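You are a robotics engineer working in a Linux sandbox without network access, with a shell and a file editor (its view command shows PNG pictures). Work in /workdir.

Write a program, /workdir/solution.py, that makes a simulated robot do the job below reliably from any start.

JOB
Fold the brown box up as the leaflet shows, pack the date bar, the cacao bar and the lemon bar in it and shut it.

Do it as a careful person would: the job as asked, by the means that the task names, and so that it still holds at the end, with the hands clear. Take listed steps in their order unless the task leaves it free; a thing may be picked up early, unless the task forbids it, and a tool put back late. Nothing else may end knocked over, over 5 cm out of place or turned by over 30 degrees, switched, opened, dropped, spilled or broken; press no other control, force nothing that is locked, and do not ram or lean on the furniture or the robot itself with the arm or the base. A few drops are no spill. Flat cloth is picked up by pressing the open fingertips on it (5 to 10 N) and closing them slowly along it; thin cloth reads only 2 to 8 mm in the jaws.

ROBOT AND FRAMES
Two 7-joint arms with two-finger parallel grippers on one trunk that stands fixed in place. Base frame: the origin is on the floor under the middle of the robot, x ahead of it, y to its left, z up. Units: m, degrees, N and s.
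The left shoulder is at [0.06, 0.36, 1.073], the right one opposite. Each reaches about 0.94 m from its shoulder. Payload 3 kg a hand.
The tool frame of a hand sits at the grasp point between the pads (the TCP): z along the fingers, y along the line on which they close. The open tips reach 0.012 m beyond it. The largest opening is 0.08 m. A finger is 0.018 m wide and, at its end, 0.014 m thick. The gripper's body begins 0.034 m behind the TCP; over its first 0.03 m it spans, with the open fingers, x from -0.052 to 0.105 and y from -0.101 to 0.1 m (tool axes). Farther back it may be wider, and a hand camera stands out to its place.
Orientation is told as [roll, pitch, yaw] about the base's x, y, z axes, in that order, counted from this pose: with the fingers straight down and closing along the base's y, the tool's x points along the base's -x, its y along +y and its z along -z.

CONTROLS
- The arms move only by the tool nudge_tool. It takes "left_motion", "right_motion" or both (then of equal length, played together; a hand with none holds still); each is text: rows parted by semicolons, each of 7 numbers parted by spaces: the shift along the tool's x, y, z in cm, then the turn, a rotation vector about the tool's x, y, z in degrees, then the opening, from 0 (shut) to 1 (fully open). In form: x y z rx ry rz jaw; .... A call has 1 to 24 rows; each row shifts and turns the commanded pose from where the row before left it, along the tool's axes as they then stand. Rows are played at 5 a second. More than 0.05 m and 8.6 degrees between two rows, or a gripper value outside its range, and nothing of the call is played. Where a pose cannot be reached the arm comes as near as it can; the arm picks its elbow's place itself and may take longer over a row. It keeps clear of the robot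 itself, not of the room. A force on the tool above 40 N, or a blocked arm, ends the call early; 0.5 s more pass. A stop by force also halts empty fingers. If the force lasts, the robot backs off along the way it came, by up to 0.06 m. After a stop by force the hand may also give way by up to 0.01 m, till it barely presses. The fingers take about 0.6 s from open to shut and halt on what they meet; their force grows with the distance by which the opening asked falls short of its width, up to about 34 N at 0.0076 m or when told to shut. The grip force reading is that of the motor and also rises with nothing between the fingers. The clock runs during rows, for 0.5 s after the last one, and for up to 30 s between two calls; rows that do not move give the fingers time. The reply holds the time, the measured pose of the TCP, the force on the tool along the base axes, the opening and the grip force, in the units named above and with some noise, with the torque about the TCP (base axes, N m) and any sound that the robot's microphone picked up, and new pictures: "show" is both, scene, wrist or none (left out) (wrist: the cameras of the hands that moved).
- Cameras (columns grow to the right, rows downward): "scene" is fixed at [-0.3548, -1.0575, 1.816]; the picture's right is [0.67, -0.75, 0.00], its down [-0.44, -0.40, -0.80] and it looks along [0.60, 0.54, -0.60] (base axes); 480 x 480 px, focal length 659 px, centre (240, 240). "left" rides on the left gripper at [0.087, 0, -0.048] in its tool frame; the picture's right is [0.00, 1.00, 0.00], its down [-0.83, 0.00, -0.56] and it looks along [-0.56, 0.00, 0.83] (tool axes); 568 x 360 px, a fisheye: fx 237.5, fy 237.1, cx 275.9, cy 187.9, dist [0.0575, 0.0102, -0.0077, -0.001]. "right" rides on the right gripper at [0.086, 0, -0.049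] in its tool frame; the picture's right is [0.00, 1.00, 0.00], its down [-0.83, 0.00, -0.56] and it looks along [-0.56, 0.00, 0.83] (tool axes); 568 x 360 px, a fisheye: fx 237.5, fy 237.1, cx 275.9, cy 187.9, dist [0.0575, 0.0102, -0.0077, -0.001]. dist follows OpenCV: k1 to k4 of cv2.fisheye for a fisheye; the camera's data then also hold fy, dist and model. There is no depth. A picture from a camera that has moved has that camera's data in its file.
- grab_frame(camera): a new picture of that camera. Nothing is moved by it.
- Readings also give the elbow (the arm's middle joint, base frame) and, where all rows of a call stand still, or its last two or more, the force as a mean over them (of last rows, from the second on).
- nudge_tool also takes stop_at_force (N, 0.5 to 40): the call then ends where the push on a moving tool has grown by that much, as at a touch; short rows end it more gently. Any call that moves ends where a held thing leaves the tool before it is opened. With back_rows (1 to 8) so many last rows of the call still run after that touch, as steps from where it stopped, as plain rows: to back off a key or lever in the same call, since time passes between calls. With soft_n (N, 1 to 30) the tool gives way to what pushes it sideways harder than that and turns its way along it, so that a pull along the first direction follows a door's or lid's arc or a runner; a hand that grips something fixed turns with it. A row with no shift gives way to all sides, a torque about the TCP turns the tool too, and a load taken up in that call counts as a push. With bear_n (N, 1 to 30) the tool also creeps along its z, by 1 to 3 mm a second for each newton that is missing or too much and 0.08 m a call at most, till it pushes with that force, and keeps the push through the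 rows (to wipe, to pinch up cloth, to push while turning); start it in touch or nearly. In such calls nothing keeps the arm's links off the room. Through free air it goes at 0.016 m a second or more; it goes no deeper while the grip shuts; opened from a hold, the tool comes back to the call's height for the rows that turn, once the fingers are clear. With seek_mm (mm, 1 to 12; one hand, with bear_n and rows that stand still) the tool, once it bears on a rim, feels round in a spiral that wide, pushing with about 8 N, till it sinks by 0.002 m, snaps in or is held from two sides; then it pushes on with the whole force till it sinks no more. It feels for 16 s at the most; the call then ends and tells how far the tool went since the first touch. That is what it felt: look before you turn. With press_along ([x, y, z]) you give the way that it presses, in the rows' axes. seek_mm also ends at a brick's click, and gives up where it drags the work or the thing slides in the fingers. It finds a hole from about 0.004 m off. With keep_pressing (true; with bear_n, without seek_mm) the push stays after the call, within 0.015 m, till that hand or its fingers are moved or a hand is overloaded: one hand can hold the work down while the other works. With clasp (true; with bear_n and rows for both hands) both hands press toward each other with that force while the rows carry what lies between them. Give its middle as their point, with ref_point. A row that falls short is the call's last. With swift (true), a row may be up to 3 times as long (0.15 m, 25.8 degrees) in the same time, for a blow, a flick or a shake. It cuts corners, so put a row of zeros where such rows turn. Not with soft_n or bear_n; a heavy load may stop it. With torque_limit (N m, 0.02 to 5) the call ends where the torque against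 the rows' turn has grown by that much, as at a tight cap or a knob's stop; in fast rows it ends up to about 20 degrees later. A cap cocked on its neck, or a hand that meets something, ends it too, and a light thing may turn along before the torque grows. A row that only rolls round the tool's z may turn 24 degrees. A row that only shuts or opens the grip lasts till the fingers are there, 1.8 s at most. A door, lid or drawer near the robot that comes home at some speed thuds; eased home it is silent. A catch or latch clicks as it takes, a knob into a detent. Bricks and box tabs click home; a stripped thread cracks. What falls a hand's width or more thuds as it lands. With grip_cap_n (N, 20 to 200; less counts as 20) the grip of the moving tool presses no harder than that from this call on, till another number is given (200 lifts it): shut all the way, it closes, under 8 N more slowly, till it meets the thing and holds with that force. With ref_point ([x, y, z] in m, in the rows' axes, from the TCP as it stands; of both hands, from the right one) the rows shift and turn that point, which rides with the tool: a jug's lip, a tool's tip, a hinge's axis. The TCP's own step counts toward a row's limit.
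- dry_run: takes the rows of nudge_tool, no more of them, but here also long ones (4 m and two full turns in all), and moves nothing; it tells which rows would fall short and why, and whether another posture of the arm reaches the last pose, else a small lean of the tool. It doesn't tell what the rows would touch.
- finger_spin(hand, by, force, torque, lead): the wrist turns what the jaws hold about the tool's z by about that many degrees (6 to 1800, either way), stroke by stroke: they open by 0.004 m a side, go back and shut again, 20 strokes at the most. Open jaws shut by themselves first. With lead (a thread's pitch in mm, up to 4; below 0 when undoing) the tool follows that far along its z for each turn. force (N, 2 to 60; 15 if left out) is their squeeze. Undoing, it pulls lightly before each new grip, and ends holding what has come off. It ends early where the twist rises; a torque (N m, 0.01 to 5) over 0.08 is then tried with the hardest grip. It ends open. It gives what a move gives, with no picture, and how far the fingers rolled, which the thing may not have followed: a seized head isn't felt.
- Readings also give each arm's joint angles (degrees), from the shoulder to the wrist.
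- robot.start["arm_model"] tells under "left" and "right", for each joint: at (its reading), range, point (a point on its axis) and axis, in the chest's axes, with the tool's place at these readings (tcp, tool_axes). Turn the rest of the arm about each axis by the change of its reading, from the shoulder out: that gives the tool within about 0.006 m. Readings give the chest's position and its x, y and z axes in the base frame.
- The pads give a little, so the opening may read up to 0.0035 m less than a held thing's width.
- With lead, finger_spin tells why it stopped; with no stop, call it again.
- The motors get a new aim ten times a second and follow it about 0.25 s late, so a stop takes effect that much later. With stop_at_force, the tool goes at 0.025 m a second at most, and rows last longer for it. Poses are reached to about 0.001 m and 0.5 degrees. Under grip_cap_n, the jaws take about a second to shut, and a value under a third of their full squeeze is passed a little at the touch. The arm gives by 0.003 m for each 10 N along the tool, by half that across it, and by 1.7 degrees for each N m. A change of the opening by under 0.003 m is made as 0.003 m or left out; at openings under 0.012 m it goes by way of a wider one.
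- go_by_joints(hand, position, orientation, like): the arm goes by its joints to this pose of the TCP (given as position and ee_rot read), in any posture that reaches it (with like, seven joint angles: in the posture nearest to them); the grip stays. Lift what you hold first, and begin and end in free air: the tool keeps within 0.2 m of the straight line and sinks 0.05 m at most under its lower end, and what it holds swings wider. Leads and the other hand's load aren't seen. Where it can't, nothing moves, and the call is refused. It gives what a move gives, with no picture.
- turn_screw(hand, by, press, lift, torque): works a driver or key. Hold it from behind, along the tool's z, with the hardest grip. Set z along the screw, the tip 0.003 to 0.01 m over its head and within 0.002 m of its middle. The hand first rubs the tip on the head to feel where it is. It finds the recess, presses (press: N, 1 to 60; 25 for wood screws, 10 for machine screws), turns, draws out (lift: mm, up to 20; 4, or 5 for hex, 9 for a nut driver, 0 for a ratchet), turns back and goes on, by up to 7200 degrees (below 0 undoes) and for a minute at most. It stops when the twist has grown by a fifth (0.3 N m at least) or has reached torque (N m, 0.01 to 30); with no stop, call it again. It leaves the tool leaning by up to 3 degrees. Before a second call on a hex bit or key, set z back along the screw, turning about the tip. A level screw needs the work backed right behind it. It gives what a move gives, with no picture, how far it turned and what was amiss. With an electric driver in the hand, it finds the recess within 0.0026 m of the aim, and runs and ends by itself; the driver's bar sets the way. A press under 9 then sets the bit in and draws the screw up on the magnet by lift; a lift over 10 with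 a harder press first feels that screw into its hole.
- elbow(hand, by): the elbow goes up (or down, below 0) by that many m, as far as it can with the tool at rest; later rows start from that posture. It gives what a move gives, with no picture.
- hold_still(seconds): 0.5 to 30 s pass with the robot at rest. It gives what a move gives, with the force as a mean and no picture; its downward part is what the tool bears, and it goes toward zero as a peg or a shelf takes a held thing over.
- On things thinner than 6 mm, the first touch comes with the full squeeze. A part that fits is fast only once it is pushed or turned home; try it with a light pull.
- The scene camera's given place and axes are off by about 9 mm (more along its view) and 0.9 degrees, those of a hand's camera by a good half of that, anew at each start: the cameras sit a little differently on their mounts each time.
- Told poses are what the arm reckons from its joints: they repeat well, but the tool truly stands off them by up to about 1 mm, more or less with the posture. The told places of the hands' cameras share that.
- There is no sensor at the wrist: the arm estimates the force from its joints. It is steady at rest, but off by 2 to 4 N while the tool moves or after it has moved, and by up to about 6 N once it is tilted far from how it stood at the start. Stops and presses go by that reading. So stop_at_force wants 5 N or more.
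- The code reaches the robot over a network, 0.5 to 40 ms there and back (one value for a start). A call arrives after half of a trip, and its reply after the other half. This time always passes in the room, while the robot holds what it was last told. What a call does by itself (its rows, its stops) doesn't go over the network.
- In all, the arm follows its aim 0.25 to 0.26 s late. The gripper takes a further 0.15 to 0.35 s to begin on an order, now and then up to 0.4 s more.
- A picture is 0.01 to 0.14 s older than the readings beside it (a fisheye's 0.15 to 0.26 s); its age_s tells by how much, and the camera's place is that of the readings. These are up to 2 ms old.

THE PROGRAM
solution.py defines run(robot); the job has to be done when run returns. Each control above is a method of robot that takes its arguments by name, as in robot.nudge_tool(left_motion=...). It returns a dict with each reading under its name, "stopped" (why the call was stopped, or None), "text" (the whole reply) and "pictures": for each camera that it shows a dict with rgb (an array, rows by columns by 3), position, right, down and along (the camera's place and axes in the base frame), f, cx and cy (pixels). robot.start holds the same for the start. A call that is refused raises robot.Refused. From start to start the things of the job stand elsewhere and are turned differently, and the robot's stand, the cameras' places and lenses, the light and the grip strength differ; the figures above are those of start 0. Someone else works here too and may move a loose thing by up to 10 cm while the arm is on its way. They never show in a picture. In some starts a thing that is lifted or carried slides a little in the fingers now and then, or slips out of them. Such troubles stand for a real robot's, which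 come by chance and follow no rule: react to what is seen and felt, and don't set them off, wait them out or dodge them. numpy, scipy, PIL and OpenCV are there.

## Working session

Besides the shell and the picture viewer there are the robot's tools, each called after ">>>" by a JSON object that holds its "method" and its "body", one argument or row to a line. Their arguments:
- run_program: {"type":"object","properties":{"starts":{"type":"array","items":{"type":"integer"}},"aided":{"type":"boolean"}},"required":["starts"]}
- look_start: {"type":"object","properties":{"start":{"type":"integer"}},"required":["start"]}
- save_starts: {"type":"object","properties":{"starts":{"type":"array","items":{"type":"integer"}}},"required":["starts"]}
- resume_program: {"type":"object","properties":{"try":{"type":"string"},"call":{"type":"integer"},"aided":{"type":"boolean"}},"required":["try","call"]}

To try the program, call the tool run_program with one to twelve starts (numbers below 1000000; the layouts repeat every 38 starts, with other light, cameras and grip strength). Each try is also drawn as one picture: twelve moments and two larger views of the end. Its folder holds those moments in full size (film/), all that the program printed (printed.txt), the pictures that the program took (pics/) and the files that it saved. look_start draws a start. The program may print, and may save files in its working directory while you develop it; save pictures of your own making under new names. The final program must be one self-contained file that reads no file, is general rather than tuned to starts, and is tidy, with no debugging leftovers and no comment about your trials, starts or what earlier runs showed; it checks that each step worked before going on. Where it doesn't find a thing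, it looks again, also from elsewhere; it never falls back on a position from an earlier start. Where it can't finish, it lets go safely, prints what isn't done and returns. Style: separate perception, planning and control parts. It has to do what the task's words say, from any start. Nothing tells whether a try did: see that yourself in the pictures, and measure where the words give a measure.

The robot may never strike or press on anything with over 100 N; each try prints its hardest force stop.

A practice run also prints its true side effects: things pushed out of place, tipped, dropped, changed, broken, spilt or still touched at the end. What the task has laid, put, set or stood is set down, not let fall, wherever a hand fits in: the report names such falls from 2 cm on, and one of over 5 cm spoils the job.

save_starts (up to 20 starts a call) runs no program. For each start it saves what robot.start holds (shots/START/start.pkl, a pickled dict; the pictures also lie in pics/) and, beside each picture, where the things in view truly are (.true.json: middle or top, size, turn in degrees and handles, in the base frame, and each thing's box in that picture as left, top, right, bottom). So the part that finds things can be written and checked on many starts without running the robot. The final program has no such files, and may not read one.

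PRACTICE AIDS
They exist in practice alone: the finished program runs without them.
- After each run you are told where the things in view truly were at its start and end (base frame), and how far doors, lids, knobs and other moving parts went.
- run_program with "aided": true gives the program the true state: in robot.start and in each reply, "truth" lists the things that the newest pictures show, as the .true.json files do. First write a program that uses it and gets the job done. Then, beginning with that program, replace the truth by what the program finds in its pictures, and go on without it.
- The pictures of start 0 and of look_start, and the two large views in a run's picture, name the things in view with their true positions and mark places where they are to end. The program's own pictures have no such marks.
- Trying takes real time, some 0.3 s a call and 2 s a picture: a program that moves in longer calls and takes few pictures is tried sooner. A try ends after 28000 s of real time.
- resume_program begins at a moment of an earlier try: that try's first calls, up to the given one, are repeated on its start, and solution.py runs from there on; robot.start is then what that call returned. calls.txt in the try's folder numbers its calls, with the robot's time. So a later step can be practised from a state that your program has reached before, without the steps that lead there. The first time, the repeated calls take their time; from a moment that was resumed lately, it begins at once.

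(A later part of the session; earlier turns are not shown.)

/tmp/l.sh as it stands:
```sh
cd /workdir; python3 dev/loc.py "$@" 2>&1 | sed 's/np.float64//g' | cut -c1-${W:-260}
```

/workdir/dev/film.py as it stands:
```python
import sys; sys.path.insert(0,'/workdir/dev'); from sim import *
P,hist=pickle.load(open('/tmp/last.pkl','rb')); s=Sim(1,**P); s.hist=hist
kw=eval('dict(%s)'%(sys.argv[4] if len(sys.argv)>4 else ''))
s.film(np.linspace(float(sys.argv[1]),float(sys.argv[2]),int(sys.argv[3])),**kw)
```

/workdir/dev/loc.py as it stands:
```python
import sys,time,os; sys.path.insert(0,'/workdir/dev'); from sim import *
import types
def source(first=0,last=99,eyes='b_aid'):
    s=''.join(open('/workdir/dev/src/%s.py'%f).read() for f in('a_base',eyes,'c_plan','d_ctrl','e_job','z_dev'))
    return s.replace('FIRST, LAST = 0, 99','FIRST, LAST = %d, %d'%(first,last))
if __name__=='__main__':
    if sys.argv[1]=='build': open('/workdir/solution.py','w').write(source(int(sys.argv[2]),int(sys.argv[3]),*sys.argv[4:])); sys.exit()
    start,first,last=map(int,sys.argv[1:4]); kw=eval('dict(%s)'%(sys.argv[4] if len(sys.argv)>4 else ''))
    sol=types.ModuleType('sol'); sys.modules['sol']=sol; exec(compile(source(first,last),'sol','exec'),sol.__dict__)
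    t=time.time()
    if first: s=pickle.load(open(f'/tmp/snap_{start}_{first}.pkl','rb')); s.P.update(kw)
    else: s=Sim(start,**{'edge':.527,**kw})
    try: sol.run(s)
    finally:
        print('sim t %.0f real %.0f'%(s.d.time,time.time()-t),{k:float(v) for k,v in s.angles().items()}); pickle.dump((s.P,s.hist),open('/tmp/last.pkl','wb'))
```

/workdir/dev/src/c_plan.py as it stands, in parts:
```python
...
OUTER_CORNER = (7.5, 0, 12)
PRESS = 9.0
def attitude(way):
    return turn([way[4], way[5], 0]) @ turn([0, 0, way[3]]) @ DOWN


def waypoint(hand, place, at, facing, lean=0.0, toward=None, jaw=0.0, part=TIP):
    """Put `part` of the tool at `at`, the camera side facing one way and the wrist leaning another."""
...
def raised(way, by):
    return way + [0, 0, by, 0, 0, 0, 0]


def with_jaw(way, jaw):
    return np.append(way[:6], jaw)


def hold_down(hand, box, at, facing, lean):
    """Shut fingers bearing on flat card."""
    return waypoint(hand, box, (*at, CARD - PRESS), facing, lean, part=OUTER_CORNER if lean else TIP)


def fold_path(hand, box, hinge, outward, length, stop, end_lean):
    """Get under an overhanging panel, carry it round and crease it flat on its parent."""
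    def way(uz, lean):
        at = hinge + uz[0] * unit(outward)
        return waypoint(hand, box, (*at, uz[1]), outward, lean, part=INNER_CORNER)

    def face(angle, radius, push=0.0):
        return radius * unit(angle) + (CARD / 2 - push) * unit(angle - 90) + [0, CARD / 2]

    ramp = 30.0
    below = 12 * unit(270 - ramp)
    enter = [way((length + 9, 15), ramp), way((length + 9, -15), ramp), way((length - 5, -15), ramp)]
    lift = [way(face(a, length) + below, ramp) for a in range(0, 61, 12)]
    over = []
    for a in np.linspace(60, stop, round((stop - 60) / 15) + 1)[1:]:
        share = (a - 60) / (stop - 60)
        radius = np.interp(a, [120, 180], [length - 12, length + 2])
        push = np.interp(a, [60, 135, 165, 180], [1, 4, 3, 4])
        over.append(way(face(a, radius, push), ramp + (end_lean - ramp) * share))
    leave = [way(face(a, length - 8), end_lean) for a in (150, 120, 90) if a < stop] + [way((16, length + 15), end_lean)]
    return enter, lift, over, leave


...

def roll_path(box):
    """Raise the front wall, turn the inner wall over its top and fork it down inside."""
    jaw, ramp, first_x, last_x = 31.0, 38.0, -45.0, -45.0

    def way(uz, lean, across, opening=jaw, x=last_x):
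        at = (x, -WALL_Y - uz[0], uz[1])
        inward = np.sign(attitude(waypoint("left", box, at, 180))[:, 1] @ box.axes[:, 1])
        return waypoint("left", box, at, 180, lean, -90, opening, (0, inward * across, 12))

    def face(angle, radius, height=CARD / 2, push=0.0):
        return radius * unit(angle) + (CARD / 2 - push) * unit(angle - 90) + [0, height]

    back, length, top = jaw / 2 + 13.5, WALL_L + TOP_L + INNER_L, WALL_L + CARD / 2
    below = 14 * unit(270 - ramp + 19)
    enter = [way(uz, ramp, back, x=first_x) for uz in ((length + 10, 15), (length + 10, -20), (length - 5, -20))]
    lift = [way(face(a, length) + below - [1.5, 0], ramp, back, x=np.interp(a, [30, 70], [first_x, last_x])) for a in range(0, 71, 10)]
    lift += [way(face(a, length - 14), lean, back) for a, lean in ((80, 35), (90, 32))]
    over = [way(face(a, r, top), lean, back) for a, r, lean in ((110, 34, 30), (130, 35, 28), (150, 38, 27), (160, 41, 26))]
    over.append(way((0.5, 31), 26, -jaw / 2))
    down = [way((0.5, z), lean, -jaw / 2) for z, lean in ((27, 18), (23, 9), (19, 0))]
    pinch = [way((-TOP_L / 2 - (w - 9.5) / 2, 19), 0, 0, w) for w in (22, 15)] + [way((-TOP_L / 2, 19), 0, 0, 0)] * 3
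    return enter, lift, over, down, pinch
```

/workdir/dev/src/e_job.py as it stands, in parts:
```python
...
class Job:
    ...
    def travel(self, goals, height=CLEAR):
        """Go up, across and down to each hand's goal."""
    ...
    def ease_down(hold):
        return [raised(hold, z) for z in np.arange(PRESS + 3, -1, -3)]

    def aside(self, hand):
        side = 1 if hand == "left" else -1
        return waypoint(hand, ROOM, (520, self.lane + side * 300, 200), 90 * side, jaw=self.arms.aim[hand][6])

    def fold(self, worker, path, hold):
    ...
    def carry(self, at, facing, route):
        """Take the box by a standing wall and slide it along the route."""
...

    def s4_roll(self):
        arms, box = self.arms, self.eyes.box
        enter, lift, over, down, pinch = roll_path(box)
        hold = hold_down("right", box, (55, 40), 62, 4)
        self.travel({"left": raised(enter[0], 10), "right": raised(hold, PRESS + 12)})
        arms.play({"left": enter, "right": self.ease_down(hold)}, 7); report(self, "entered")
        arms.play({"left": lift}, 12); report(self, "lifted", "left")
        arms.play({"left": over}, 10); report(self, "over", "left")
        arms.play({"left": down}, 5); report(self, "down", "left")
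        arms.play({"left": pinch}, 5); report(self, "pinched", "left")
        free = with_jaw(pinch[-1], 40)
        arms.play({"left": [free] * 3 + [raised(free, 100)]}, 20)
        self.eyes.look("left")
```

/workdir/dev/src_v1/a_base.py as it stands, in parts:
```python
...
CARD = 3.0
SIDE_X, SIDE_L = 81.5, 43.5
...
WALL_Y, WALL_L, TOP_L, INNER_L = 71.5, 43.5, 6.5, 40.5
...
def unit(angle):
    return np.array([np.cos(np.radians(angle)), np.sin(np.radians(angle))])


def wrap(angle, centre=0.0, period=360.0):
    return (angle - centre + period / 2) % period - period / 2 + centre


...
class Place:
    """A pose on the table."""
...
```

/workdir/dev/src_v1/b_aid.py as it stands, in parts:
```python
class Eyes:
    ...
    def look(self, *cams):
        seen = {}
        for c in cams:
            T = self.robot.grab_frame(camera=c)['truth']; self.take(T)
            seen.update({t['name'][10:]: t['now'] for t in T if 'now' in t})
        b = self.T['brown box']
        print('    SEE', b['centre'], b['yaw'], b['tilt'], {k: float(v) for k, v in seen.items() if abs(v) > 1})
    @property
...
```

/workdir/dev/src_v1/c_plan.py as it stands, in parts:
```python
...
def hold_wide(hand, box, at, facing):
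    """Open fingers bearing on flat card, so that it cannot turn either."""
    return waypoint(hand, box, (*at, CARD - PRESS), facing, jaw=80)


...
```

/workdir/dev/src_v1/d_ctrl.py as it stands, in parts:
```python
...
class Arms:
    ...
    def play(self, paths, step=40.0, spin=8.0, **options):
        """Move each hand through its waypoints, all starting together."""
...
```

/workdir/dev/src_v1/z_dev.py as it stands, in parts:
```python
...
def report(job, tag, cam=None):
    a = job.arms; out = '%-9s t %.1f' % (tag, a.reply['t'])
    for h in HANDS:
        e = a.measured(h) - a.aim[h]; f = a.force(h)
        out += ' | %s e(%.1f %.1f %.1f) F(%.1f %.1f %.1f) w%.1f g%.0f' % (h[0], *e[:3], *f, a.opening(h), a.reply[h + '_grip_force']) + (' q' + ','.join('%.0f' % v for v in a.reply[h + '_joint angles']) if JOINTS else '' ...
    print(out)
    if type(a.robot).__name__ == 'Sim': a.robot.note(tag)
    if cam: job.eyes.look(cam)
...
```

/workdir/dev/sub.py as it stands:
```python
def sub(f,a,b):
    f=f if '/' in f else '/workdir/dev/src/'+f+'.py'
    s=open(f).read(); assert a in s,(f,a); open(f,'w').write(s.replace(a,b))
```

View /workdir/dev/v/f.png

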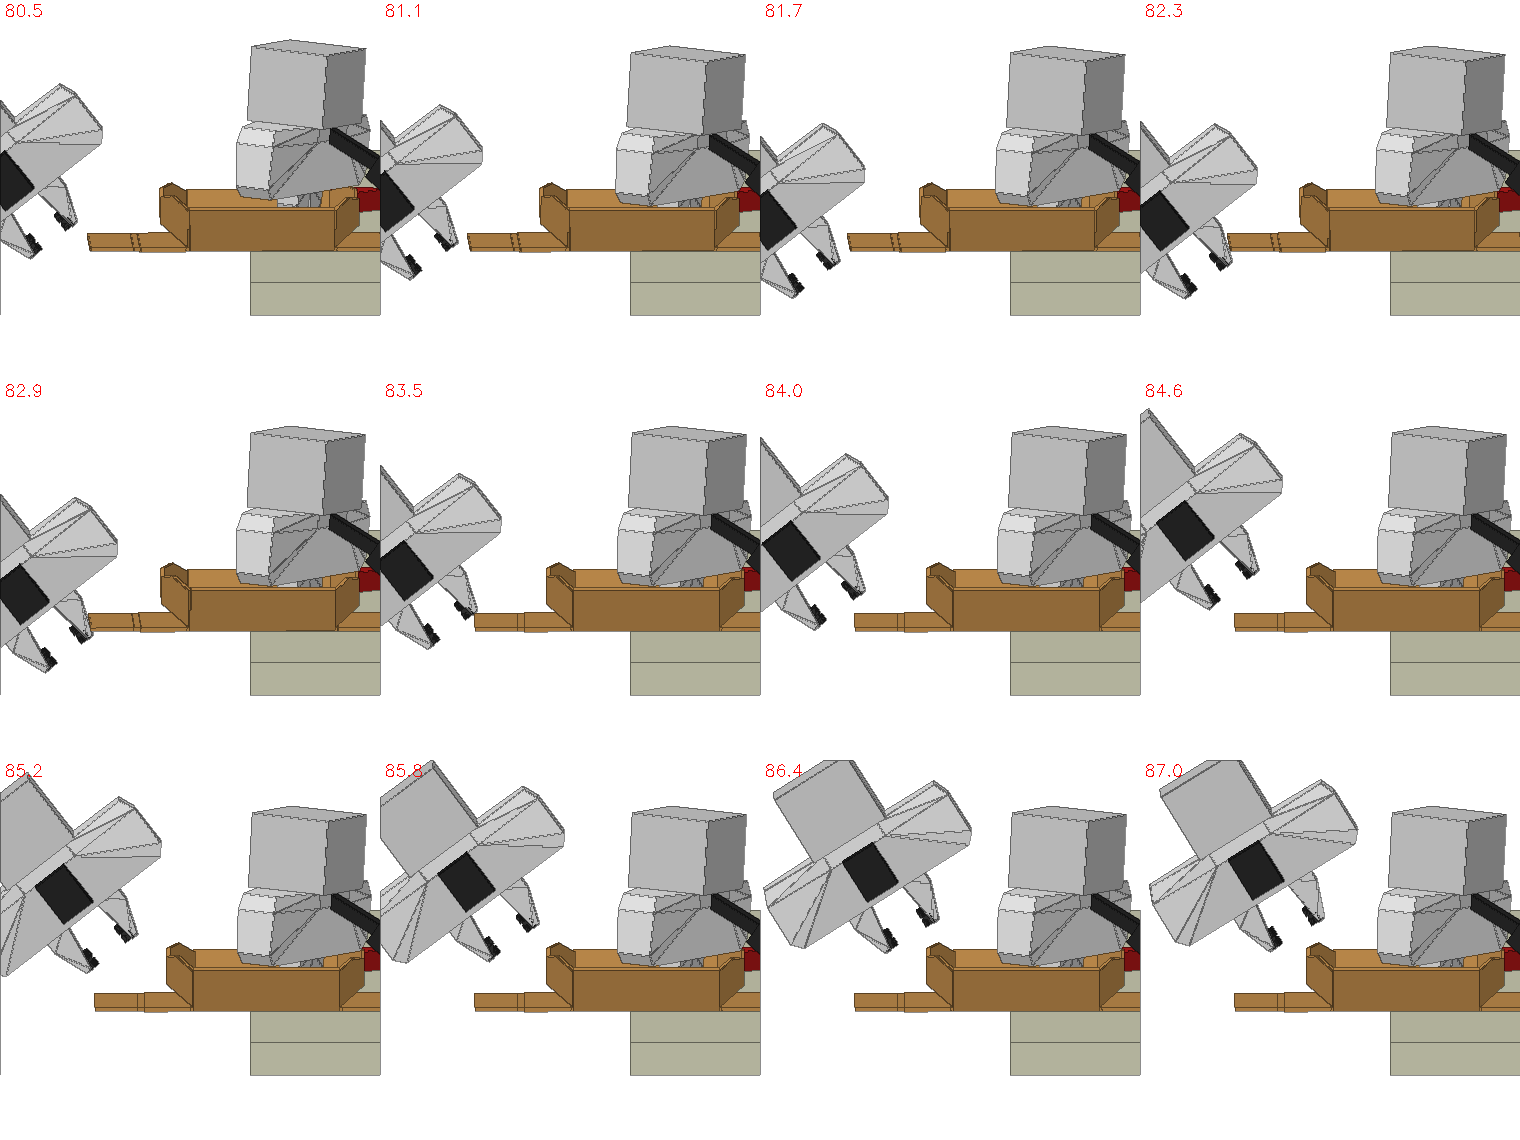

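```bash
cd /workdir; python3 - <<'E'
import sys; sys.path.insert(0,'dev')
from sub import sub
s=open('dev/src/c_plan.py').read()
i=s.index('def roll_path')
s=s[:i]+'''def roll_path(box):
    """Push the front wall upright, turn the inner wall over its top and fork it down inside."""
    jaw, x = 31.0, -14.0
    inward = np.sign(attitude(waypoint("left", box, (0, 0, 0), 180))[:, 1] @ box.axes[:, 1])

    def way(uz, lean, across, opening=jaw):
        return waypoint("left", box, (x, -WALL_Y - uz[0], uz[1]), 180, lean, -90, opening, (0, inward * across, 12))

    def face(angle, radius, height=CARD / 2):
        return radius * unit(angle) + CARD / 2 * unit(angle - 90) + [0, height]

    back, top = jaw / 2 + 13.5, WALL_L + CARD / 2
    enter = way((88, 52), 32, back)
    lift = [way(uz, 32, back) for uz in ((62, 52), (45, 64), (30, 72), (15, 77), (1, 78))]
    over = [way(face(a, r, top), lean, back) for a, r, lean in ((110, 34, 30), (130, 35, 28), (150, 38, 27), (160, 41, 26))]
    over.append(way((0.5, 31), 26, -jaw / 2))
    down = [way((0.5, z), lean, -jaw / 2) for z, lean in ((27, 18), (23, 9), (19, 0))]
    pinch = [way((-TOP_L / 2 - (w - 9.5) / 2, 19), 0, 0, w) for w in (22, 15)] + [way((-TOP_L / 2, 19), 0, 0, 0)] * 3
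    return enter, lift, over, down, pinch


'''
s=s.replace("over.append(way(face(a, radius, push), ramp + (end_lean - ramp) * share))","over.append(way(face(a, radius, push), ramp + (end_lean - ramp) * share))")
open('dev/src/c_plan.py','w').write(s)
s=open('dev/src/e_job.py').read()
i=s.index('    def s4_roll')
s=s[:i]+'''    def s4_front(self):
        box = self.eyes.box
        path = fold_path("left", box, (-10, -WALL_Y), -90, WALL_L + TOP_L + INNER_L, 90, 30)
        self.fold("left", path, hold_down("right", box, (40, 35), 62, 6))
        self.eyes.look("right")
        box = self.eyes.box
        self.carry((SIDE_X, 20), 90, [Place(self.eyes.edge + 72, self.lane + 15, wrap(175, box.yaw))])

    def s5_roll(self):
        arms, box = self.arms, self.eyes.box
        enter, lift, over, down, pinch = roll_path(box)
        hold = hold_down("right", box, (52, 40), 62, 4)
        self.travel({"left": enter, "right": raised(hold, PRESS + 12)})
        arms.play({"right": self.ease_down(hold)}, 7); report(self, "entered")
        arms.play({"left": lift}, 12); report(self, "lifted", "left")
        for w in over: arms.play({"left": [w]}, 10); report(self, "over", "left")
        for w in down: arms.play({"left": [w]}, 5); report(self, "down", "left")
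        arms.play({"left": pinch}, 5); report(self, "pinched", "left")
        free = with_jaw(pinch[-1], 40)
        arms.play({"left": [free] * 3 + [raised(free, 100)]}, 20)
        self.eyes.look("left")


'''
open('dev/src/e_job.py','w').write(s)
sub('b_aid',"{k: float(v) for k, v in seen.items() if abs(v) > 1})","' '.join('%s=%.0f' % (''.join(w[0] for w in k.split()), v) for k, v in seen.items() if abs(v) > 1))")
E
bash /tmp/l.sh 1 4 5
```

```text
== s4_front
entered   t 83.4 | l e(-0.0 0.1 -0.2) F(-1.0 -0.1 1.4) w-2.2 g20 | r e(0.6 0.2 9.2) F(-2.5 -0.7 16.4) w-2.2 g20
lifted    t 86.1 | l e(-1.2 -0.4 -0.9) F(-2.2 -0.9 -1.1) w-2.2 g20 | r e(2.2 0.2 9.2) F(0.1 -0.5 15.5) w-2.2 g20
over      t 87.4 | l e(-1.4 -0.9 -0.7) F(-3.6 -1.4 -0.7) w-2.2 g20 | r e(2.3 0.3 9.2) F(0.2 -0.0 15.3) w-2.2 g20
    SEE [(0.539), (-0.193), (0.7415)] -89.5 0.0 rs=65 ls=65 rfe=88 lfe=88 rbe=63 lbe=63 fw=85 wt=4 iw=3
    SEE [(0.5394), (-0.1927), (0.7415)] -89.8 0.0 rs=68 ls=68 rfe=64 lfe=65 rbe=63 lbe=63 fw=42
gripped   t 93.6 | l e(0.0 0.0 -0.1) F(-0.2 0.2 -1.0) w-2.2 g20 | r e(0.3 0.4 1.0) F(-0.1 0.9 2.0) w3.0 g32
carried   t 96.7 | l e(0.0 0.0 -0.1) F(0.1 0.1 -0.8) w-2.2 g20 | r e(0.6 -0.2 1.0) F(1.0 -1.4 2.6) w3.0 g32
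    SEE [(0.6095), (-0.1841), (0.7415)] 174.7 0.0 rs=67 ls=68 rfe=64 lfe=65 rbe=63 lbe=63 fw=42
== s5_roll
   -- hand gap (9,) arm gap (2, 86.9, (6, 5), '98,48,-42,109,8,19,63', '3,33,9,126,-3,24,-138') touch {} maxF 16
entered   t 104.7 | l e(-0.0 0.2 -0.2) F(0.8 -0.5 1.0) w32.7 g22 | r e(0.6 0.2 9.2) F(-3.1 -0.6 16.0) w-2.2 g20
lifted    t 107.4 | l e(0.5 1.6 -0.5) F(0.1 3.0 -0.1) w29.1 g7 | r e(1.6 -0.2 9.3) F(-1.1 -0.9 15.9) w-2.2 g20
    SEE [(0.6111), (-0.1862), (0.7415)] 173.3 0.0 rs=67 ls=68 rfe=87 lfe=88 rbe=63 lbe=63 fw=85 wt=3 iw=2
over      t 108.3 | l e(0.8 1.9 -0.4) F(1.3 3.4 -0.3) w29.3 g20 | r e(2.9 -0.9 9.3) F(0.4 -2.0 15.3) w-2.3 g20
    SEE [(0.6134), (-0.1895), (0.7415)] 171.1 0.0 rs=68 ls=69 rfe=91 lfe=91 rbe=63 lbe=63 fw=90 wt=4 iw=3
over      t 109.2 | l e(1.3 2.6 0.1) F(2.1 4.6 1.8) w30.3 g20 | r e(4.4 -2.0 9.3) F(3.4 -4.1 14.9) w-2.5 g19
    SEE [(0.6165), (-0.1953), (0.7415)] 167.3 0.0 rs=68 ls=68 rfe=101 lfe=101 rbe=63 lbe=63 fw=94 wt=6 iw=4
over      t 110.1 | l e(1.6 2.6 0.1) F(1.2 4.3 0.9) w32.8 g16 | r e(4.5 -2.6 9.3) F(3.6 -5.2 15.1) w-2.5 g19
    SEE [(0.6156), (-0.2115), (0.7415)] 161.8 0.0 rs=68 ls=68 rfe=98 lfe=98 rbe=63 lbe=63 fw=93 wt=5 iw=4
over      t 110.8 | l e(1.8 2.7 -0.3) F(1.6 5.0 1.2) w30.6 g19 | r e(4.4 -3.0 9.3) F(3.3 -5.4 15.1) w-2.5 g19
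    SEE [(0.6148), (-0.2231), (0.7415)] 156.0 0.0 rs=68 ls=68 rfe=94 lfe=94 rbe=63 lbe=63 fw=92 wt=3 iw=2
over      t 111.7 | l e(1.2 2.0 -0.5) F(0.9 2.7 0.6) w32.2 g20 | r e(4.4 -3.0 9.3) F(3.4 -5.3 15.6) w-2.5 g19
    SEE [(0.6136), (-0.231), (0.7415)] 151.8 0.0 rs=68 ls=69 rfe=90 lfe=90 rbe=63 lbe=63 fw=90 wt=1
down      t 112.6 | l e(1.5 1.4 3.5) F(0.9 4.1 7.5) w32.3 g19 | r e(4.3 -3.0 9.3) F(2.6 -5.0 15.0) w-2.5 g19
    SEE [(0.6126), (-0.235), (0.7415)] 149.6 0.0 rs=68 ls=68 rfe=91 lfe=91 rbe=63 lbe=63 fw=90 wt=1 iw=1
down      t 113.5 | l e(3.8 6.2 14.0) F(-1.9 16.7 22.4) w30.9 g2 | r e(4.1 -3.6 9.3) F(1.8 -6.3 14.9) w-2.4 g19
    SEE [(0.6124), (-0.2357), (0.7415)] 149.3 0.0 rs=68 ls=68 rfe=89 lfe=89 rbe=63 lbe=63 fw=89 wt=4 iw=3
  > stopped in row 2 (left hand): force 43 N; the commanded pose is now the measured one
down      t 114.5 | l e(0.0 0.0 0.0) F(0.1 1.7 3.7) w33.2 g20 | r e(3.6 -4.7 9.3) F(1.7 -8.2 15.9) w-2.5 g19
    SEE [(0.6119), (-0.2379), (0.7415)] 148.7 0.0 rs=67 ls=68 rfe=85 lfe=85 rbe=63 lbe=63 fw=80 wt=20 iw=3
pinched   t 117.0 | l e(7.4 -1.2 11.5) F(10.7 0.5 15.4) w-2.4 g19 | r e(2.3 -3.5 9.3) F(-0.8 -6.3 16.3) w-2.6 g19
    SEE [(0.6111), (-0.2373), (0.7415)] 148.7 0.0 rs=67 ls=68 rfe=73 lfe=74 rbe=63 lbe=63 fw=56 wt=63 iw=6
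    SEE [(0.6061), (-0.2373), (0.7415)] 148.7 0.0 rs=67 ls=67 rfe=68 lfe=68 rbe=63 lbe=63 fw=47 wt=31
   -- hand gap (0, 112.9, 'left_body', 'right_wrist') arm gap (4, 113.9, (5, 4), '48,60,-11,69,12,50,-150', '23,32,-4,131,20,13,-57') touch {('inner_wall', 'left_body'): ((33.8), 117.3), ('left_body', 'right_wrist'): ((46.3), 113.9)} maxF 43
sim t 119 real 13 {'right side': 66.6, 'left side': 67.2, 'right front ear': 67.5, 'left front ear': 67.9, 'right back ear': 62.9, 'left back ear': 63.0, 'front wall': 47.0, 'wall top': 30.9, 'inner wall': -0.0, 'back wall': 0.0, 'lid': -0.0, 'right lid wing':
```

```bash
cd /workdir; python3 - <<'E'
import sys; sys.path.insert(0,'dev')
from sub import sub
sub('c_plan','jaw, x = 31.0, -14.0','jaw, x = 31.0, ROLL_X')
sub('c_plan','PRESS = 9.0\n','PRESS = 9.0\nROLL_X = -35.0\n')
sub('c_plan','''    over = [way(face(a, r, top), lean, back) for a, r, lean in ((110, 34, 30), (130, 35, 28), (150, 38, 27), (160, 41, 26))]
''','''    over = [way(uz, lean, back) for uz, lean in (((-14, 77), 32), ((-26, 73), 32), ((-36, 65), 31), ((-42, 54), 30))]
''')
sub('c_plan','def fold_path(','''def hold_wide(hand, box, at, facing, lean):
    """Open fingers bearing on flat card."""
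    return waypoint(hand, box, (*at, CARD - PRESS), facing, lean, jaw=80, part=OUTER_CORNER)


def fold_path(''')
sub('e_job','hold = hold_down("right", box, (52, 40), 62, 4)','hold = hold_wide("right", box, (ROLL_X + 46, 46), 90, 12)')
sub('e_job','''        for w in down:''','''        arms.play({"right": [raised(hold, 15), raised(hold, 70) + [0, -30, 0, 0, 0, 0, 0], self.aside("right")]}, 25)
        for w in down:''')
E
bash /tmp/l.sh 1 5 5 v=1; python3 dev/film.py 107 119 16 "az=0,el=8,span=0.2,centre=(.6,-.14,.79)"
```

```text
== s5_roll
entered   t 104.7 | l e(-0.0 0.2 -0.3) F(-0.4 -0.7 0.7) w28.8 g18 | r e(1.6 0.3 9.4) F(-0.4 -1.3 15.9) w80.0 g0
         {'base|right_finger1': 15.3}
lifted    t 107.4 | l e(0.6 1.5 -0.6) F(0.5 3.6 0.1) w29.7 g13 | r e(3.4 -0.9 9.6) F(2.5 -3.0 15.6) w79.9 g1
         {'base|right_finger1': 14.8, 'inner_wall|left_finger1': 3.1}
    SEE [(0.6085), (-0.1894), (0.7415)] 170.3 0.0 rs=67 ls=67 rfe=86 lfe=86 rbe=63 lbe=63 fw=81 wt=3 iw=2
over      t 108.3 | l e(0.7 1.6 -0.3) F(0.3 2.9 0.8) w30.7 g19 | r e(4.3 -1.7 9.7) F(3.7 -4.1 15.7) w79.9 g2
         {'base|right_finger1': 14.6, 'inner_wall|left_finger1': 3.5}
    SEE [(0.6113), (-0.1938), (0.7415)] 167.2 0.0 rs=68 ls=68 rfe=89 lfe=89 rbe=63 lbe=63 fw=89 wt=3 iw=3
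over      t 109.2 | l e(1.0 1.7 -0.3) F(0.5 4.2 0.1) w29.8 g21 | r e(4.0 -2.6 9.7) F(2.6 -5.8 15.7) w79.9 g2
         {'base|right_finger1': 17.8, 'inner_wall|left_finger1': 4.1}
    SEE [(0.6132), (-0.2052), (0.7415)] 161.4 0.0 rs=68 ls=68 rfe=89 lfe=89 rbe=63 lbe=63 fw=89 wt=3 iw=2
over      t 110.1 | l e(1.2 1.8 -0.3) F(0.7 3.9 0.2) w32.7 g20 | r e(3.8 -3.0 9.6) F(2.6 -6.2 15.8) w79.9 g1
         {'base|right_finger1': 14.6, 'front_wall|right_front_ear': 0.4, 'front_wall|left_front_ear': 0.4, 'inner_wall|left_finger1': 2.8}
    SEE [(0.6136), (-0.2173), (0.7415)] 154.6 0.0 rs=68 ls=68 rfe=89 lfe=89 rbe=63 lbe=63 fw=89 wt=3 iw=2
over      t 111.0 | l e(1.4 1.8 -0.6) F(1.8 2.2 0.0) w29.6 g10 | r e(3.1 -2.8 9.6) F(1.6 -5.8 16.2) w79.9 g1
         {'base|right_finger1': 14.5, 'left_back_ear|right_cam': 1.0}
    SEE [(0.6124), (-0.2305), (0.7415)] 146.6 0.0 rs=68 ls=68 rfe=87 lfe=87 rbe=63 lbe=63 fw=84 wt=1
over      t 111.7 | l e(0.9 1.5 -0.5) F(0.8 1.8 0.4) w32.5 g3 | r e(3.0 -2.7 9.6) F(1.3 -5.9 16.2) w79.9 g1
         {'base|right_finger1': 15.1, 'left_back_ear|right_cam': 0.8}
    SEE [(0.6124), (-0.2306), (0.7415)] 146.5 0.0 rs=67 ls=68 rfe=87 lfe=87 rbe=63 lbe=63 fw=83 wt=2
down      t 116.3 | l e(0.0 0.1 -0.3) F(0.5 0.5 0.7) w28.5 g19 | r e(0.3 0.0 0.1) F(-0.1 0.3 -0.2) w78.7 g5
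         {}
    SEE [(0.5899), (-0.2893), (0.7415)] 151.5 0.0 rs=67 ls=68 rfe=66 lfe=66 rbe=63 lbe=63 fw=44
down      t 117.2 | l e(0.0 0.1 -0.3) F(0.3 1.0 1.1) w28.9 g21 | r e(0.3 0.0 0.1) F(0.2 0.4 -0.0) w81.1 g9
         {}
    SEE [(0.5874), (-0.2966), (0.7415)] 151.2 0.0 rs=67 ls=68 rfe=66 lfe=66 rbe=63 lbe=63 fw=44
down      t 118.1 | l e(0.1 0.2 -0.2) F(0.6 -0.1 1.5) w29.9 g21 | r e(0.3 0.0 0.1) F(0.6 0.4 -0.3) w78.7 g5
         {}
    SEE [(0.5851), (-0.3029), (0.7415)] 151.2 0.0 rs=67 ls=68 rfe=66 lfe=66 rbe=63 lbe=63 fw=44
pinched   t 119.8 | l e(0.0 0.2 -0.3) F(-0.1 -0.9 0.0) w-2.2 g20 | r e(0.3 0.0 0.1) F(0.3 0.5 -0.2) w80.3 g19
         {}
    SEE [(0.5851), (-0.3029), (0.7415)] 151.2 0.0 rs=67 ls=68 rfe=65 lfe=66 rbe=63 lbe=63 fw=43
    SEE [(0.5851), (-0.3029), (0.7415)] 151.2 0.0 rs=67 ls=68 rfe=66 lfe=66 rbe=63 lbe=63 fw=44
   -- hand gap (15, 111.6, 'left_body', 'right_block') arm gap (46, 111.2, (5, 4), '32,55,6,79,30,35,-174', '14,35,0,124,34,19,-102') touch {('left_back_ear', 'right_cam'): ((4.3), 111.8), ('inner_wall', 'left_body'): ((0.1), 119.2)} maxF 17
sim t 122 real 7 {'right side': 67.1, 'left side': 67.6, 'right front ear': 65.8, 'left front ear': 66.2, 'right back ear': 62.9, 'left back ear': 63.0, 'front wall': 44.2, 'wall top': -0.0, 'inner wall': -0.0, 'back wall': 0.0, 'lid': 0.0, 'right lid wing': -
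```

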